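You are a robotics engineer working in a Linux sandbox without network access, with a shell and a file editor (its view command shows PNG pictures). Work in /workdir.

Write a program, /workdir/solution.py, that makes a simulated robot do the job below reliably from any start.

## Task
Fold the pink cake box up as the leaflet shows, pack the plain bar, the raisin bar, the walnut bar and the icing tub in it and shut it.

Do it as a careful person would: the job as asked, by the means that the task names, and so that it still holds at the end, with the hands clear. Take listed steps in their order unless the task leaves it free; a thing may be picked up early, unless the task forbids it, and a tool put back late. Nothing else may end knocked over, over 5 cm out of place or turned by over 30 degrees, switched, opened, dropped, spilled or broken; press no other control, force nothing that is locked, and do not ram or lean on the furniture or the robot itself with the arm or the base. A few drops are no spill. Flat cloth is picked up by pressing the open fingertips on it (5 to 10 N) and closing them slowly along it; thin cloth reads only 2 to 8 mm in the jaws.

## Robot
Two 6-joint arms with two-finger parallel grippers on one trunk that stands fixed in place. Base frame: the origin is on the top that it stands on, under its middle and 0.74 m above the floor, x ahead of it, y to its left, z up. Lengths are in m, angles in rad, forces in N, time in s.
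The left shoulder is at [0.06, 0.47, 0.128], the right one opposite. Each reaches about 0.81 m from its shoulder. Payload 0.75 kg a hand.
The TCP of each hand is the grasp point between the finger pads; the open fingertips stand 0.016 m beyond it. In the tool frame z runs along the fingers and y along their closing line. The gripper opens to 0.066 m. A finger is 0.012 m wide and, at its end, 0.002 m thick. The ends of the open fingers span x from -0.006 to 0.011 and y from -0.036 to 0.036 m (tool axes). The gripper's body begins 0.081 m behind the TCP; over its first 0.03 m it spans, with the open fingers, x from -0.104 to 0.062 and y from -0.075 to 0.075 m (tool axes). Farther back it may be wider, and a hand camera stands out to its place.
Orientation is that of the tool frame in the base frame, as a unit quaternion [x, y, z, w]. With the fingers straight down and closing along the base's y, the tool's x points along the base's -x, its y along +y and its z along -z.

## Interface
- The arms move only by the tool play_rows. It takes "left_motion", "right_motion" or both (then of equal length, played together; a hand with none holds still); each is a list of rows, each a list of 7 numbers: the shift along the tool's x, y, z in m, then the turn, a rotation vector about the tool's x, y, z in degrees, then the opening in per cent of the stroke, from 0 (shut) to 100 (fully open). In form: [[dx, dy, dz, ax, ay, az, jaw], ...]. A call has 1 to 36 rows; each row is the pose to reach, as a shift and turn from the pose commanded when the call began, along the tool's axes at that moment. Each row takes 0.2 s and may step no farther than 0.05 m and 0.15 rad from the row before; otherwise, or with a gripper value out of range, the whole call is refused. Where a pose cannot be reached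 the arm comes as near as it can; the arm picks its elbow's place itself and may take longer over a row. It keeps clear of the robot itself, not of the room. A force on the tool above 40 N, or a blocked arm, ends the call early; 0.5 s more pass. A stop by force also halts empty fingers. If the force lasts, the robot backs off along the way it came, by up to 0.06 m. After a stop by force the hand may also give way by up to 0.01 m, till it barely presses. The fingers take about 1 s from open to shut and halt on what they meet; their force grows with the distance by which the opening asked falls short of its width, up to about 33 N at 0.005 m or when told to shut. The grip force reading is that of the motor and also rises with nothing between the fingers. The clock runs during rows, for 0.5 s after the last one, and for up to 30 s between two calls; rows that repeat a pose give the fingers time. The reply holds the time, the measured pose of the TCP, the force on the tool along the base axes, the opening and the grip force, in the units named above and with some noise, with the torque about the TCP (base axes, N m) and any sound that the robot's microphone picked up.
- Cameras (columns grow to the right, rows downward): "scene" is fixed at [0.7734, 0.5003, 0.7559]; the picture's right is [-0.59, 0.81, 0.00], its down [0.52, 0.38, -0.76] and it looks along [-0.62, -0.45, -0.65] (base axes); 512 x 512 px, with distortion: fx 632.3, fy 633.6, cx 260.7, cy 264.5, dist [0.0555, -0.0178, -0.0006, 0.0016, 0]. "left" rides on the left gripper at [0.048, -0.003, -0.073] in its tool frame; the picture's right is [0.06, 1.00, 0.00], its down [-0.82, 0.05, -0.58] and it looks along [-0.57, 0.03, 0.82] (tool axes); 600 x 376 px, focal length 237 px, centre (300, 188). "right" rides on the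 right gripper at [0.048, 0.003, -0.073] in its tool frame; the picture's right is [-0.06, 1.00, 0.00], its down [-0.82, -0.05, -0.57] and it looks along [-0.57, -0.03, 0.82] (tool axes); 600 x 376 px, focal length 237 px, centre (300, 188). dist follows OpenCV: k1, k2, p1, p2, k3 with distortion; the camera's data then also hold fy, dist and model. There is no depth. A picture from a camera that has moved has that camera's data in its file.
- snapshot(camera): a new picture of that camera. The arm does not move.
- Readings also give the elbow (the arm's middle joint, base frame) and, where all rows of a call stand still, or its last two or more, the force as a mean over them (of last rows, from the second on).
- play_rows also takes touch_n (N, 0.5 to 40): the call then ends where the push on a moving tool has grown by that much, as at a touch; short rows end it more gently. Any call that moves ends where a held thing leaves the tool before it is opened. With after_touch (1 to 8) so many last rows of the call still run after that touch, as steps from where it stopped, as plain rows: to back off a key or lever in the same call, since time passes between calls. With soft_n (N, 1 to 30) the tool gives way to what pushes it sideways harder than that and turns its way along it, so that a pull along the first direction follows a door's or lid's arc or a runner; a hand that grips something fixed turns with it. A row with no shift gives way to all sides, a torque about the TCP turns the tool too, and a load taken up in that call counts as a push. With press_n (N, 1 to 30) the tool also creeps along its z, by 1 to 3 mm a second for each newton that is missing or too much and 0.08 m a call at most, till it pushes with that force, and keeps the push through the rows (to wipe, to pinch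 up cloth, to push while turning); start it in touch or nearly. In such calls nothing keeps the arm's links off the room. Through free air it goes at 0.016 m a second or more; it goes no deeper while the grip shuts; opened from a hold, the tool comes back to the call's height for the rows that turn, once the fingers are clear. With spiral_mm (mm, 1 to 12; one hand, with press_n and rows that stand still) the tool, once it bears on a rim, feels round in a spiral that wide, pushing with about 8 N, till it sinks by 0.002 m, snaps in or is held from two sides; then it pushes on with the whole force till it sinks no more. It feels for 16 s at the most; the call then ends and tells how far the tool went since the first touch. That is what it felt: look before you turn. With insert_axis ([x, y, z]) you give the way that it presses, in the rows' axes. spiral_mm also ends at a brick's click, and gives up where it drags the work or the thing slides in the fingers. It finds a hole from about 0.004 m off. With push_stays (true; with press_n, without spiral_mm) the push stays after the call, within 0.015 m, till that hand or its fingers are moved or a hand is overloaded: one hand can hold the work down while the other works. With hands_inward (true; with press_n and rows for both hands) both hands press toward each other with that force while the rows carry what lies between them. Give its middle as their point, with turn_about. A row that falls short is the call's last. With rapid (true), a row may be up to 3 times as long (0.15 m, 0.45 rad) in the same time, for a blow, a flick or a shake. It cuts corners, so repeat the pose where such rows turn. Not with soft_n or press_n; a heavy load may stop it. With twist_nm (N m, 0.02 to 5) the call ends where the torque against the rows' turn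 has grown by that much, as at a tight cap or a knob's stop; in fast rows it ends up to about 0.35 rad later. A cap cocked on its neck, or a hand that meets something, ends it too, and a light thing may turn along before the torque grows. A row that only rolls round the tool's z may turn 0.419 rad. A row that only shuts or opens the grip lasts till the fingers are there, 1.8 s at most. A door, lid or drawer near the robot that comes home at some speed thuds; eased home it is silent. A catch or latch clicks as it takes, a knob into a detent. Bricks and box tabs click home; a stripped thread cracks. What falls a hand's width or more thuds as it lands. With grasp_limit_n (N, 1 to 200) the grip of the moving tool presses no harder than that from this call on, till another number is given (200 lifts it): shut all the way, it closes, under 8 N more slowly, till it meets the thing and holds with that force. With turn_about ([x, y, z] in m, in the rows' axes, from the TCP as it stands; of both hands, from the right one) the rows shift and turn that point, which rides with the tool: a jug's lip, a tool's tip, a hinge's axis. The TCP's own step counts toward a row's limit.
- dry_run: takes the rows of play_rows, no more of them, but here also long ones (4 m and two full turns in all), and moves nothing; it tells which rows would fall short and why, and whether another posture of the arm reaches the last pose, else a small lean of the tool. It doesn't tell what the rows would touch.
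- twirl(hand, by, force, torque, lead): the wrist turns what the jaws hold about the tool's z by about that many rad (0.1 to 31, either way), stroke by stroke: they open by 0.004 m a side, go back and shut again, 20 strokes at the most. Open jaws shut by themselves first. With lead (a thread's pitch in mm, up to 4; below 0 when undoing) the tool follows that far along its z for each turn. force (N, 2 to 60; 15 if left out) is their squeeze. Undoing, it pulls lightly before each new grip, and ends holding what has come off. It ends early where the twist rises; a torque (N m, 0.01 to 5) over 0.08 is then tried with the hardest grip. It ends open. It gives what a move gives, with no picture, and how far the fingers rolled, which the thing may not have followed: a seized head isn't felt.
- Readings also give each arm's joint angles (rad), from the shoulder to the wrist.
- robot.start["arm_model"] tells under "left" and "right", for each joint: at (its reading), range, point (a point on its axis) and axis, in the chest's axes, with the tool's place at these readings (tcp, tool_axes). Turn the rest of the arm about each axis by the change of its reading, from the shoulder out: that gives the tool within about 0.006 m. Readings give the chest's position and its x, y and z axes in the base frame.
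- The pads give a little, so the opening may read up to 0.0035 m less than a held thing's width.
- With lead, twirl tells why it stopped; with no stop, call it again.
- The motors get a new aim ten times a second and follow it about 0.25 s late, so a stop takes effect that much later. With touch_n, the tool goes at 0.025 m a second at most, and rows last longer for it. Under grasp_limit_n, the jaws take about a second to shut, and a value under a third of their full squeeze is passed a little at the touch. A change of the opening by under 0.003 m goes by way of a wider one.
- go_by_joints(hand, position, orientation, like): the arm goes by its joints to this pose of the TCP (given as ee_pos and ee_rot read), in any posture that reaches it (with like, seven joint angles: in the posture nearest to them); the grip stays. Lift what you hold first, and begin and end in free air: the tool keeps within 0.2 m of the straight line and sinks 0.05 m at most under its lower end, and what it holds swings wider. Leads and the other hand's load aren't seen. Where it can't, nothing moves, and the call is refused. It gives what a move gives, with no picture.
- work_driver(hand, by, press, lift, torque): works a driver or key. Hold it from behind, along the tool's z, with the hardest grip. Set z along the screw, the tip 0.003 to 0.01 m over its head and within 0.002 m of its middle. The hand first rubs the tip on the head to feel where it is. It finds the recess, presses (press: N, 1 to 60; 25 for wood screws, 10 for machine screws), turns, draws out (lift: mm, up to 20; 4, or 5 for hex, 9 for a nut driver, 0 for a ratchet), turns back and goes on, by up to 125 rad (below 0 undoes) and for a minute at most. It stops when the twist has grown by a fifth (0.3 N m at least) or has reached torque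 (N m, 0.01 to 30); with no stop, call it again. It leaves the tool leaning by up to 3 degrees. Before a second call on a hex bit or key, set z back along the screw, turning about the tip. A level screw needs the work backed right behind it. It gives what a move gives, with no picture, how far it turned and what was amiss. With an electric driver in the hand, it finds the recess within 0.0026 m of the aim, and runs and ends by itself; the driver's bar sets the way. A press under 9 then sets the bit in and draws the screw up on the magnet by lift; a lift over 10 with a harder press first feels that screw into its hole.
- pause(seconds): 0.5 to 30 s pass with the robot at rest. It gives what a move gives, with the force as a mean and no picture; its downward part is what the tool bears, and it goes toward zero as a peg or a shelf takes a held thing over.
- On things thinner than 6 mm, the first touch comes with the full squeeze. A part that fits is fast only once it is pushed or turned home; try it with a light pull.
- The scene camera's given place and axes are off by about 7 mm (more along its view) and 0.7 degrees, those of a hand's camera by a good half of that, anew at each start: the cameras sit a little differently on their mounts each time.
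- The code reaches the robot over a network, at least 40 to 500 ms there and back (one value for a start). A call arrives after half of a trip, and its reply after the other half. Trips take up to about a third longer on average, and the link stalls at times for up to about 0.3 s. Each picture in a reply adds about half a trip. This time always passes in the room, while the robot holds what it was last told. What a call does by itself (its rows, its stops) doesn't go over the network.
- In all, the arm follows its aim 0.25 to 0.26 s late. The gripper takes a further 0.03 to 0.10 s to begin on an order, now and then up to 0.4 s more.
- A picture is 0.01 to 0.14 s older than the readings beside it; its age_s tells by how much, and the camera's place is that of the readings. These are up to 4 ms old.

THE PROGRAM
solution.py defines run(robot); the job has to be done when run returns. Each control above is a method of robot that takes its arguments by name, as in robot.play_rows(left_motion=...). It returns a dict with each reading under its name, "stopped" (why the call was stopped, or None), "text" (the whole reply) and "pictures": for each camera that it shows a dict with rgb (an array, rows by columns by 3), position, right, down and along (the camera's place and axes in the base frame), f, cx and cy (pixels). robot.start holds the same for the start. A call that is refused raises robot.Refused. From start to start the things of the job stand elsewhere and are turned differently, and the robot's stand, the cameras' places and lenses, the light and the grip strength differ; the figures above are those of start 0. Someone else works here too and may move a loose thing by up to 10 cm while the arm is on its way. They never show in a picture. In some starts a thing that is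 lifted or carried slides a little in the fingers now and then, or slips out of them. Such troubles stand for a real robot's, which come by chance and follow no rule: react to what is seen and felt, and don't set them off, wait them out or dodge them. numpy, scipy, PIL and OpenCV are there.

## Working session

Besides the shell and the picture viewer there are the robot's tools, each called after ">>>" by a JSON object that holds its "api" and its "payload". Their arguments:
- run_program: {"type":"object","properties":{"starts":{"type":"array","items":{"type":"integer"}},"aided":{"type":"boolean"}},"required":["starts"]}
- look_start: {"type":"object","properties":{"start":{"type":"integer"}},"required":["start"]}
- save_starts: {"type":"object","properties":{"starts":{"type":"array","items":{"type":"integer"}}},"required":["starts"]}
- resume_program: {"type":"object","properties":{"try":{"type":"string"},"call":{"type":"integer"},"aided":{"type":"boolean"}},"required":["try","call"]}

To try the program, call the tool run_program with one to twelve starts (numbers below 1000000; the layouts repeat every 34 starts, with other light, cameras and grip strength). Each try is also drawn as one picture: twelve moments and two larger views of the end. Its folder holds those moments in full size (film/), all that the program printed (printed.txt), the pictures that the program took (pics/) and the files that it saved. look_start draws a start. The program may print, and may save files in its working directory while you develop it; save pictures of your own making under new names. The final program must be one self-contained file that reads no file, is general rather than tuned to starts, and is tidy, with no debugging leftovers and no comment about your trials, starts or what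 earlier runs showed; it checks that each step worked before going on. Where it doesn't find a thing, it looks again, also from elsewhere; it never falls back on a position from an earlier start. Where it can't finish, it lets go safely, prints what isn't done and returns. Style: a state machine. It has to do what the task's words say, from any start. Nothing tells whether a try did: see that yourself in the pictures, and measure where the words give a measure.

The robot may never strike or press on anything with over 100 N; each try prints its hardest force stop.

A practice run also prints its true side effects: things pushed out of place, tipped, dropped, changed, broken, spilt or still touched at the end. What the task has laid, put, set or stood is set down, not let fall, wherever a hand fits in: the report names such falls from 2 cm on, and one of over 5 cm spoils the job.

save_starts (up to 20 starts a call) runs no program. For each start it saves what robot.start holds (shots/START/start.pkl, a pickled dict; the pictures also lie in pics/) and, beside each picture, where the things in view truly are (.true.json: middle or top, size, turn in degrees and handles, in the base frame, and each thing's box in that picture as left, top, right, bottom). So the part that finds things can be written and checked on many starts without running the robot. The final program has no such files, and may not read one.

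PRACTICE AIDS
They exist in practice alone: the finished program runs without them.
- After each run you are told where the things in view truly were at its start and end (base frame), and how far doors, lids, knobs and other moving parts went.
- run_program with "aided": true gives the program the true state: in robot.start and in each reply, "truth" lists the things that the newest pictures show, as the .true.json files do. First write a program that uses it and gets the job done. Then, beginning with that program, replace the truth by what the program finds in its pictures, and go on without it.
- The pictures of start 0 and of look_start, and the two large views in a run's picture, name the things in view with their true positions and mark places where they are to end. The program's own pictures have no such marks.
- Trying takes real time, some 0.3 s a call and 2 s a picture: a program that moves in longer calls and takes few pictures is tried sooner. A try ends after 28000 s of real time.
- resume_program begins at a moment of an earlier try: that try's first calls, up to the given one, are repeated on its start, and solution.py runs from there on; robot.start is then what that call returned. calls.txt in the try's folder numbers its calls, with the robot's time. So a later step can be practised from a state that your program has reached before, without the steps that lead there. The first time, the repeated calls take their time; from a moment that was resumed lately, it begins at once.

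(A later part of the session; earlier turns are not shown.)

```bash
cd /workdir; ls; ls src dev; wc -l src/*
```

```text
__pycache__
cal
dev
geo.py
pics
rect.py
runs
shots
solution.py
src
start0
v
dev:
__pycache__
base.py
build.py
data.py
dry.py
e1.py
e10.py
e11.py
e2.py
e3.py
e4.py
e5.py
e6.py
e7.py
e8.py
e9.py
ed.py
ends.py
errfit.py
ex.py
films.py
fitcal.py
forced.py
forced2.py
h.py
h2.py
h3.py
harness.py
kin.py
lib.py
mk.sh
model.py
ov.py
prof.py
servo.py
servo2.py
show.py
solution_051.py
solution_059.py
solution_063.py
src_051
src_059
st.py
t.py
t_col.py
t_drag.py
t_dry.py
t_dry2.py
t_dry3.py
t_dry4.py
t_dry5.py
t_dry6.py
t_edge.py
t_end.py
t_find.py
t_height.py
t_hold.py
t_k.py
t_mask.py
t_obs.py
t_park.py
t_scene.py
t_see.py
t_self.py
t_spots.py
t_survey.py
t_thing.py
t_tips.py
t_trace.py
t_under.py
xl.py

src:
p0_math.py
p1_blank.py
p2_rig.py
p3_vision.py
p4_moves.py
p5_sight.py
p6_steps.py
p7_machine.py
  129 src/p0_math.py
  102 src/p1_blank.py
  266 src/p2_rig.py
  417 src/p3_vision.py
  154 src/p4_moves.py
  118 src/p5_sight.py
  415 src/p6_steps.py
  179 src/p7_machine.py
 1780 total
```

View /workdir/v/packed.png

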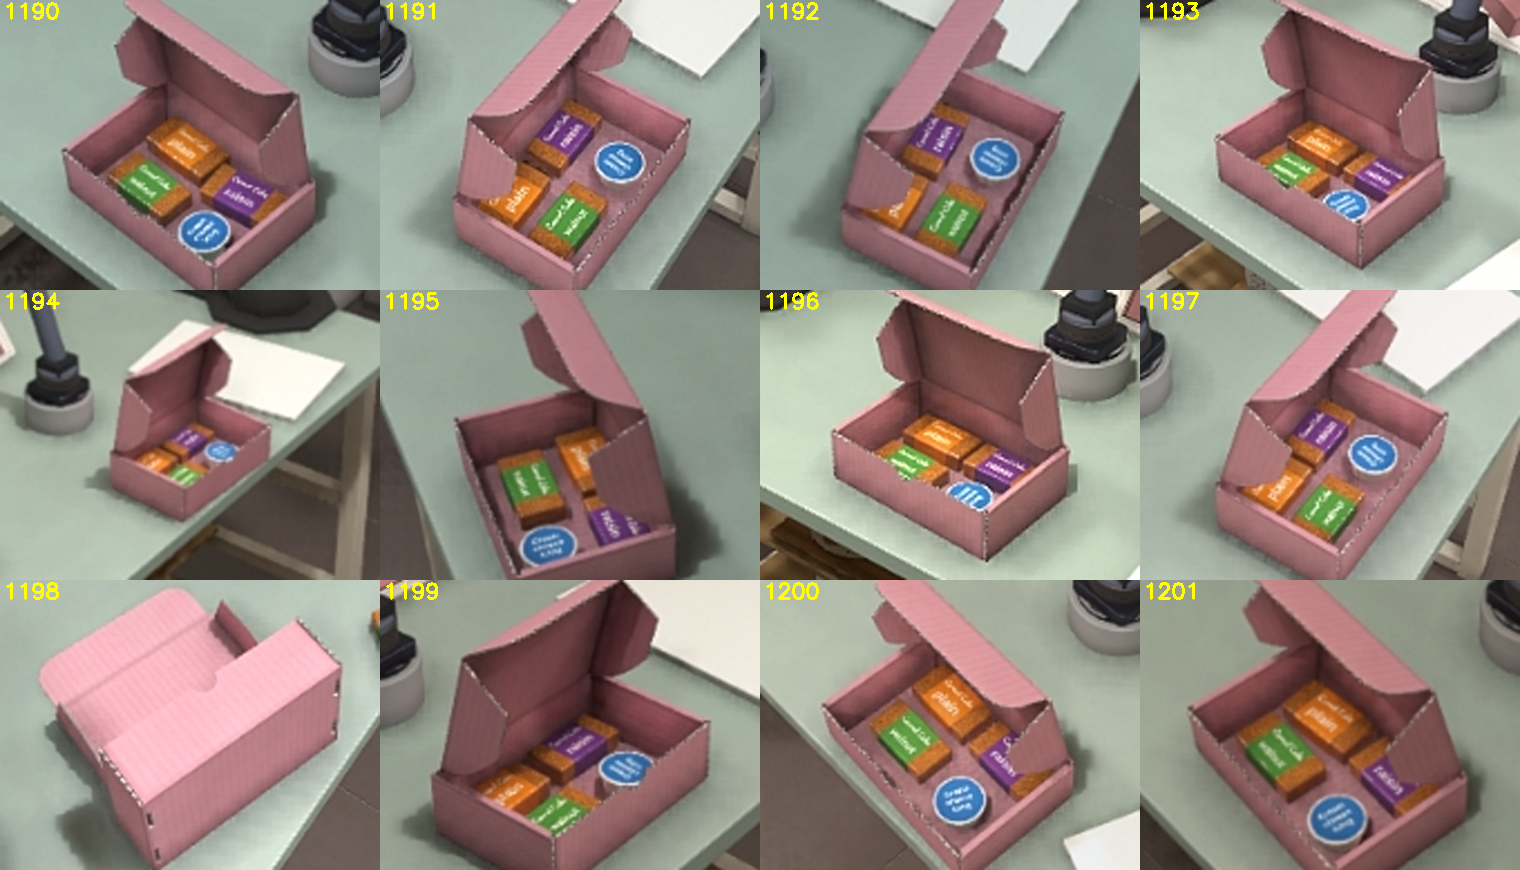

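View /workdir/v/shut_a.png

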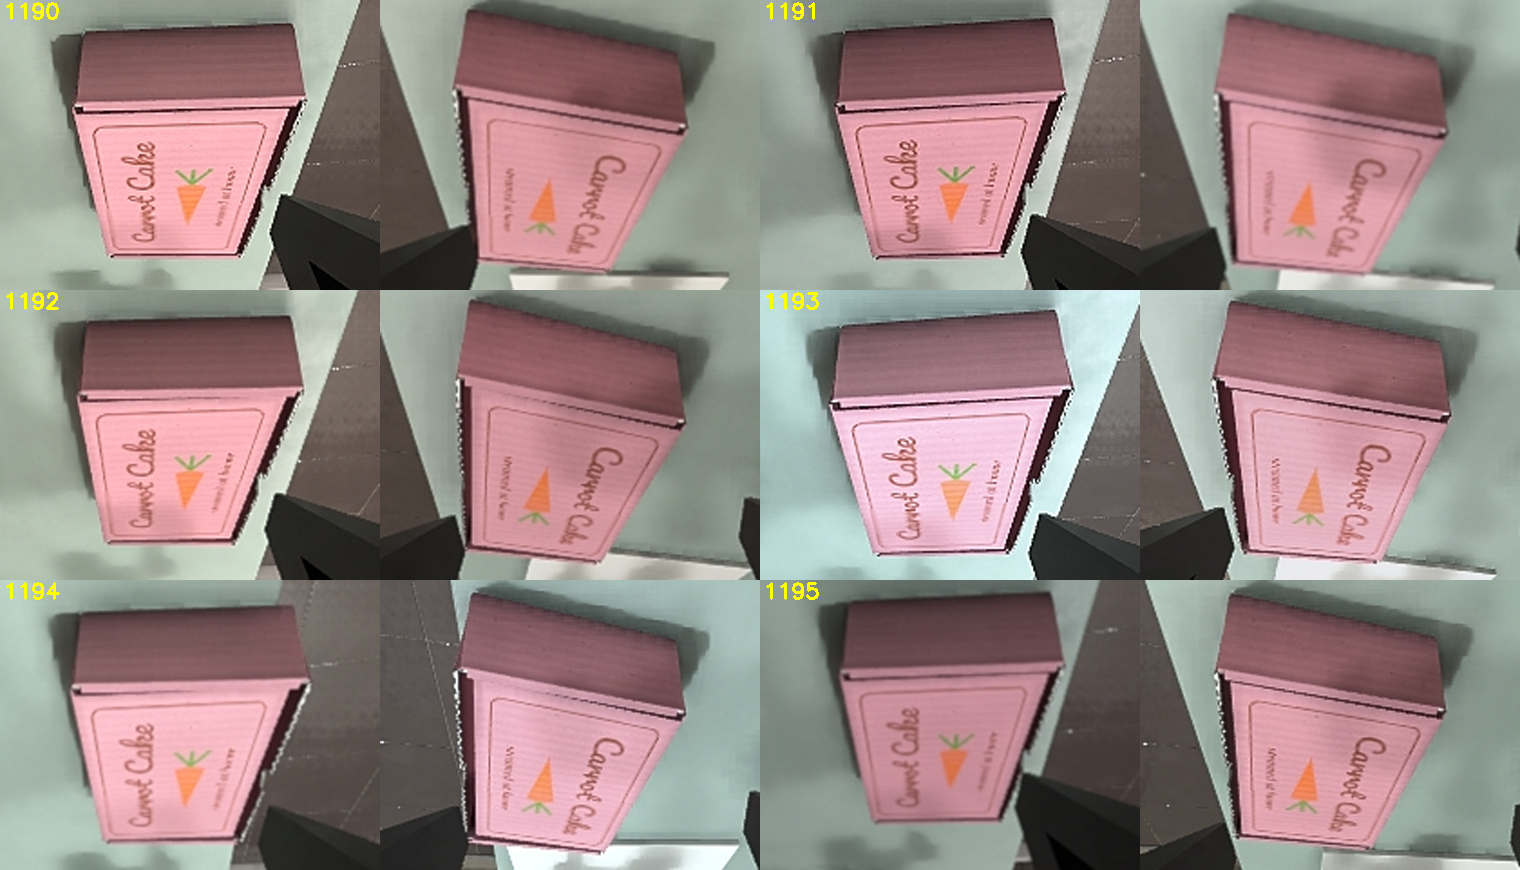

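View /workdir/v/shut_b.png

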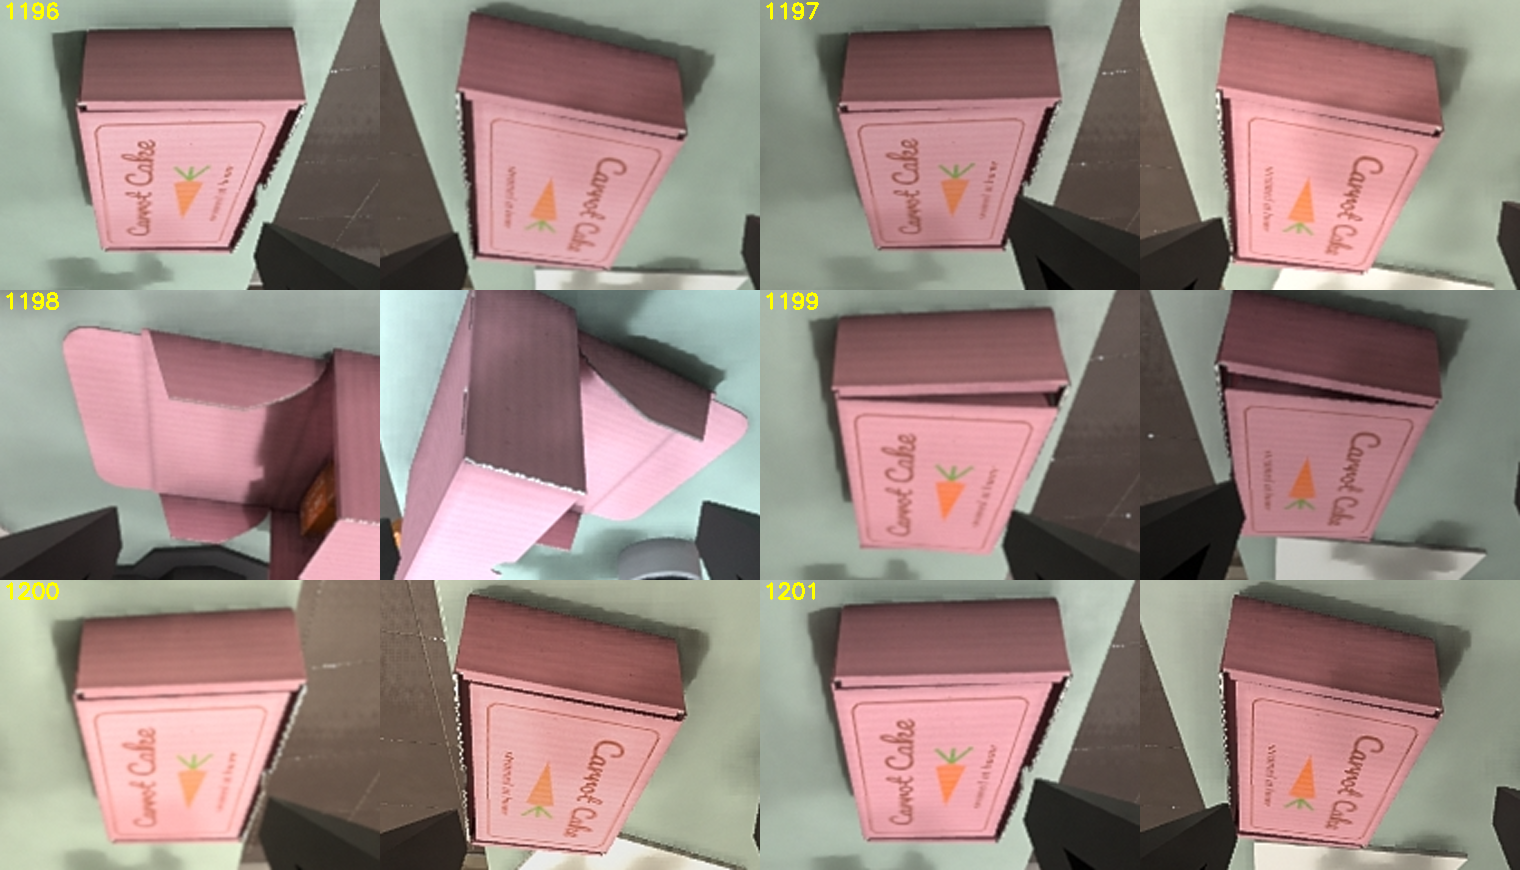

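```bash
cd /workdir; cat src/p5_sight.py; cat src/p7_machine.py
```

```text
# ---------------------------------------------------------------- looking

SURVEY = ((0, 88, 0, 330), (0, 70, 0, 210), (20, 75, 70, 260), (10, 55, 90, 220), (35, 55, 0, 260), (-15, 50, 0, 280),
          (-10, 60, -80, 230), (0, 80, -90, 200))  # heading, pitch, roll, distance
LOOKOUTS = ((150, 270), (260, 250), (170, 180), (240, 330), (60, 170), (260, 110))
BOARD, FLOOR = 10.0, 2.0  # heights of the board's top and the box's floor


class Looks(Moves):
    """What is known of the box, the table's edge and the things to pack, and the looks that tell it."""

    def __init__(self, robot):
        super().__init__(robot)
        self.edge = None
        self.views = []

    def find(self):
        """Find the flat blank with the scene camera or, failing that, with a hand's."""
        for side in (None, RIGHT, LEFT):
            self.park()
            view = self.look_from(side, vec(200, -60, 0), facing(side, 0, 88), 330, 28) if side else self.rig.look()
            self.box, share = search_place([view], Box(220, -80, 0), 200, 56)
            if share > 0.45:
                return
        raise Setback("the blank is not to be seen")

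    def survey(self):
        """Learn the errors of both arms and of the scene camera from pictures of the flat blank."""
        sightings, fingertips, seen_from = [], {}, []
        for side in SIDES:
            arm, views = self.arms[side], []
            for heading, pitch, roll, distance in SURVEY:
                target = vec(max(self.box.place[0] - 10, 200), max(self.box.place[1], -60), 0)
                views.append(self.look_from(side, target, facing(side, heading, pitch, roll), distance, 28))
                seen = sight(views[-1], self.box, 1.0 if sum(s[0] is arm for s in sightings) < 3 else 0.5)
                if seen:
                    sightings.append(seen)
                    self.box, _ = calibrate(self.rig, self.box, sightings, fingertips)
            rays = find_fingertips(arm, views)
            if rays is not None:
                fingertips[arm] = rays
            seen_from += views
            self.park()
        self.box, misses = calibrate(self.rig, self.box, sightings, fingertips)
        self.note("survey", misses)
        if any(sum(s[0] is arm and miss < 5 for s, miss in zip(sightings, misses)) < 5 for arm in self.arms.values()):
            raise Setback("the pictures of the blank do not agree")
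        scene = self.rig.look()
        fit_box([scene], self.box, (30, 22, 16, 11, 8, 5, 4, 3, 3), camera_sd=(9, 0.014))
        self.rig.scene_pose = scene.place, scene.axes
        for view in seen_from:
            view.place, view.axes = view.arm.camera(view.q)
        self.edge = find_table_edge(seen_from)

    def watch(self):
        """Pictures of the box from both sides and from the scene camera."""
        target = self.box.at(-50, 0, 30)
        target[0] = max(target[0], 160)
        self.both({side: self.viewpoint(side, target, facing(side, 12, 57), 350, 20) for side in SIDES})
        views = [self.rig.look(arm) for arm in self.arms.values()]
        self.park()
        self.views = views + [self.rig.look()]

    def observe(self, before, expected):
        """Look at what has come of a step; if the box is not about where it should be, search the table for it."""
        for _ in range(3):
            self.watch()
            self.box = read_box(self.views, before, expected)
            if search_place(self.views, self.box, 4, 0)[1] > 0.3:
                return
            self.box = expected = search_place(self.views, Box(200, -50, 0, expected.angles), 240, 90)[0]
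        raise Failed("the box is not to be seen on the table")

    def glance(self):
        """See from the scene camera where the blank has slid to while its lid rests on a finger."""
        doubts = {"back": 6, "lid": 8, ("back ear", RIGHT): 8, ("wing", RIGHT): 8}
        box, _, support = fit_box([self.rig.look()], self.box.bent({"back": 12}), (12, 10, 8, 6, 4, 3), (5, 5, 2.5),
                                  doubts, (1e-3, 1e-6))
        if support > 35:
            self.box = Box(*box.place, self.box.angles)

    def table_view(self):
        """The left hand's picture without what lies beyond the table."""
        view = self.rig.look(self.arms[LEFT])
        beyond = np.array([(self.edge + x, y, 0) for x, y in ((0, -300), (500, -300), (500, 800), (0, 800))])
        view.ignore(view.cover([beyond]))
        return view

    def seek(self, name):
        """Look for a thing from one place after another, till it shows well."""
        views, thing = [], None
        for x, y in LOOKOUTS:
            self.rig.swing(self.arms[LEFT], self.viewpoint(LEFT, vec(x, y, 20), tool(-90, 90), 300), STROKE)
            views.append(self.table_view())
            thing = find_thing(views, name, vec(self.edge - 200, 220), 200, BOARD)
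            if thing and thing.score > (0.7 if len(views) < 3 else 0.5):
                break
        if not thing:
            raise Setback(f"the {name} is not to be seen")
        return thing

    def spot(self, name, thing):
        """Look again at a thing that should lie below the left hand; gives it and how far off it is."""
        now = find_thing([self.table_view()], name, thing.place, 130, thing.place[2])
        if not now:
            raise Setback(f"the {name} has gone from its place")
        now = now._replace(heading=thing.heading + wrap(now.heading - thing.heading, 180))
        return now, np.linalg.norm(now.place - thing.place) + 0.4 * abs(now.heading - thing.heading)

    def in_box(self, name):
        """A thing as the last pictures show it inside the box, or None."""
        for height in (FLOOR, FLOOR + 20):
            thing = find_thing(self.views, name, self.box.at(0, 0, 0), 75, height)
            if thing and (np.abs(self.box.own(thing.place)[:2]) < (52, 82)).all():
                return thing._replace(place=self.box.own(thing.place), heading=thing.heading - self.box.place[2])
        return None


# ---------------------------------------------------------------- the state machine

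LIFTING_PLACE = vec(-52, -100, 25)  # x from the table's edge, y, yaw: the lid is clear of the robot's pole
REGRIPPING_PLACE = vec(-40, -84, 40)
WORKING_PLACE = vec(-30, -95, 0)
PACKING_PLACE = vec(235, -2, 0)  # x from the robot
SIDE_NAMES = {LEFT: "left", RIGHT: "right"}


class Job(Steps):
    """Each state looks at what was last seen, and either makes one more attempt or names the next state."""

    def __init__(self, robot):
        super().__init__(robot)
        self.troubles = (Setback, robot.Refused)
        self.attempts = Counter()
        self.clicks = Counter()
        self.state = "survey"
        self.states = {"survey": self.state_survey, "back wall": self.state_back_wall,
                       "front wall": self.state_front_wall, "ears": self.state_ears,
                       "side walls": self.state_side_walls, "wings": self.state_wings,
                       "packing": self.state_packing, "shutting": self.state_shutting}

    def run(self):
        try:
            while self.state != "done":
                self.state = self.states[self.state]() or self.state
            print("The box is folded, packed and shut.")
        except Failed as failure:
            self.get_clear()
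            names = list(self.states)
            print(f"Giving up: {failure}. Not done: {', '.join(names[names.index(self.state):])}.")

    def get_clear(self):
        for _ in range(3):
            with suppress(*self.troubles):
                self.retreat()
                return

    def tried(self, task, step, *arguments, limit=4):
        """Make one attempt at a task and tell whether it ran through; if not, the hands are drawn clear."""
        if self.attempts[task] >= limit:
            raise Failed(f"could not {task}")
        self.attempts[task] += 1
        try:
            step(*arguments)
            return True
        except self.troubles as trouble:
            print(f"Trying to {task}: {trouble}")
            self.get_clear()
            return False

    def attempt(self, task, step, *arguments, limit=4):
        """Make one attempt at a task, then look at what came of it."""
        before, self.bends = self.box.bent({}), {}
        self.tried(task, step, *arguments, limit=limit)
        expected = self.box.bent(self.bends)
        while not self.tried("look at the box", self.observe, before, expected):
            pass
        del self.attempts["look at the box"]
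        self.note(task, None)

    def short(self, hinge, angle, task, slack=2.0):
        """Whether a crease is short of an angle; each repeated attempt lets a little more pass."""
        return self.box.angles[hinge] < angle - slack * max(self.attempts[task] - 1, 0)

    def astray(self, goal, slack):
        """Whether the box lies off a place by more than a slack at the ends of its side flaps."""
        x, y, yaw = np.abs(self.box.place - goal)
        return x + 205 * sin(yaw) > slack or y > 12

    def line_up(self, place, slack):
        """Bring the box to a place at the table's edge; tells whether it was there already."""
        goal, task = place + vec(self.edge, 0, 0), f"line the box up for the {self.state}"
        if not self.astray(goal, slack + 1.5 * self.attempts[task]):
            return True
        finished = [side for side in SIDES if self.box.rolled(side)]
        self.attempt(task, *((self.slide_tray, finished[0]) if finished else (self.drag,)), goal, limit=8)
        return False

    def at_packing_place(self):
        if not self.astray(PACKING_PLACE, 24):
            return True
        self.attempt("slide the tray to the things", self.slide_tray, LEFT, PACKING_PLACE, limit=8)
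        return False

    def state_survey(self):
        if self.tried("find the blank", self.find) and self.tried("survey the blank", self.survey, limit=3):
            return "back wall"
        return None

    def state_back_wall(self):
        """The side walls jam on the ears of a back wall that leans out."""
        task = "fold the back wall"
        if not self.short("back", 82.5, task, 0.7):
            return "front wall"
        if self.line_up(LIFTING_PLACE, 12) if self.box.angles["back"] < 20 else self.line_up(REGRIPPING_PLACE, 20):
            self.attempt(task, self.back_wall, 28 if self.attempts[task] else 16, limit=6)
        return None

    def state_front_wall(self):
        task = "fold the front wall"
        if not self.short("front", 86, task):
            return "ears"
        if self.line_up(WORKING_PLACE, 8):
            self.attempt(task, self.front_wall, 153 if self.box.angles["front"] > 65 else 147, limit=5)
        return None

    def state_ears(self):
        for side in SIDES:
            task = f"fold the {SIDE_NAMES[side]} ears"
            walls = [wall for wall in ("front", "back") if self.short((wall + " ear", side), 74, task)]
            if walls:
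                if self.line_up(WORKING_PLACE, 25):
                    self.attempt(task, self.ears, side, walls, 154 + 2 * min(self.attempts[task], 3), limit=5)
                return None
        return "side walls"

    def state_side_walls(self):
        """A rolled wall holds only once both of its tabs have been heard to click."""
        for side in SIDES:
            name, clicks = SIDE_NAMES[side], self.rig.clicks
            if self.box.rolled(side):
                if self.clicks[side] >= 2 or self.attempts[f"latch the {name} wall"] >= 3:
                    continue
                self.attempt(f"latch the {name} wall", self.latch, side)
            else:
                self.clicks[side] = 0
                leaning = [wall for wall in ("front", "back") if self.short(wall, 80, "stand the walls up")]
                if leaning and not self.box.rolled(-side) and self.attempts["stand the walls up"] < 3:
                    self.attempt("stand the walls up", self.ears, -side, leaning, 130)
                elif self.box.angles["outer", side] > 25 or self.line_up(WORKING_PLACE, 9):
                    self.attempt(f"roll the {name} wall", self.side_wall, side, limit=6)
            self.clicks[side] += self.rig.clicks - clicks
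            return None
        return "wings"

    def state_wings(self):
        if not all(map(self.box.rolled, SIDES)):
            return "side walls"
        for side in SIDES:
            task = f"fold the {SIDE_NAMES[side]} wing"
            if self.short(("wing", side), 86, task):
                if self.at_packing_place():
                    self.attempt(task, self.wing, side, 4 * (self.box.angles["wing", side] > 70), limit=5)
                return None
        return "packing"

    def state_packing(self):
        if not all(map(self.box.rolled, SIDES)):
            return "side walls"
        for name in SLOTS:
            if name not in self.packed:
                task = f"pack the {name}"
                if self.at_packing_place():
                    self.attempt(task, self.pack, name, self.attempts[task], limit=6)
                    thing = self.in_box(name)
                    if thing:
                        self.packed[name] = thing
                return None
        return "shutting"

    def state_shutting(self):
        """The lid stays down only while the tuck is caught behind the front wall."""
        angles, task = self.box.angles, "crease the tuck"
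        if angles["back"] + angles["lid"] > 176:
            return "done"
        if angles["tuck"] > 30 and angles["lid"] > 5:
            self.attempt("shut the lid", self.shut, limit=5)
        elif angles["lid"] > -20 or self.at_packing_place():
            more = 14 * min(self.attempts[task], 2) if angles["lid"] > 10 else 0
            self.attempt(task, self.crease, more, limit=5)
        return None


def run(robot):
    Job(robot).run()
```

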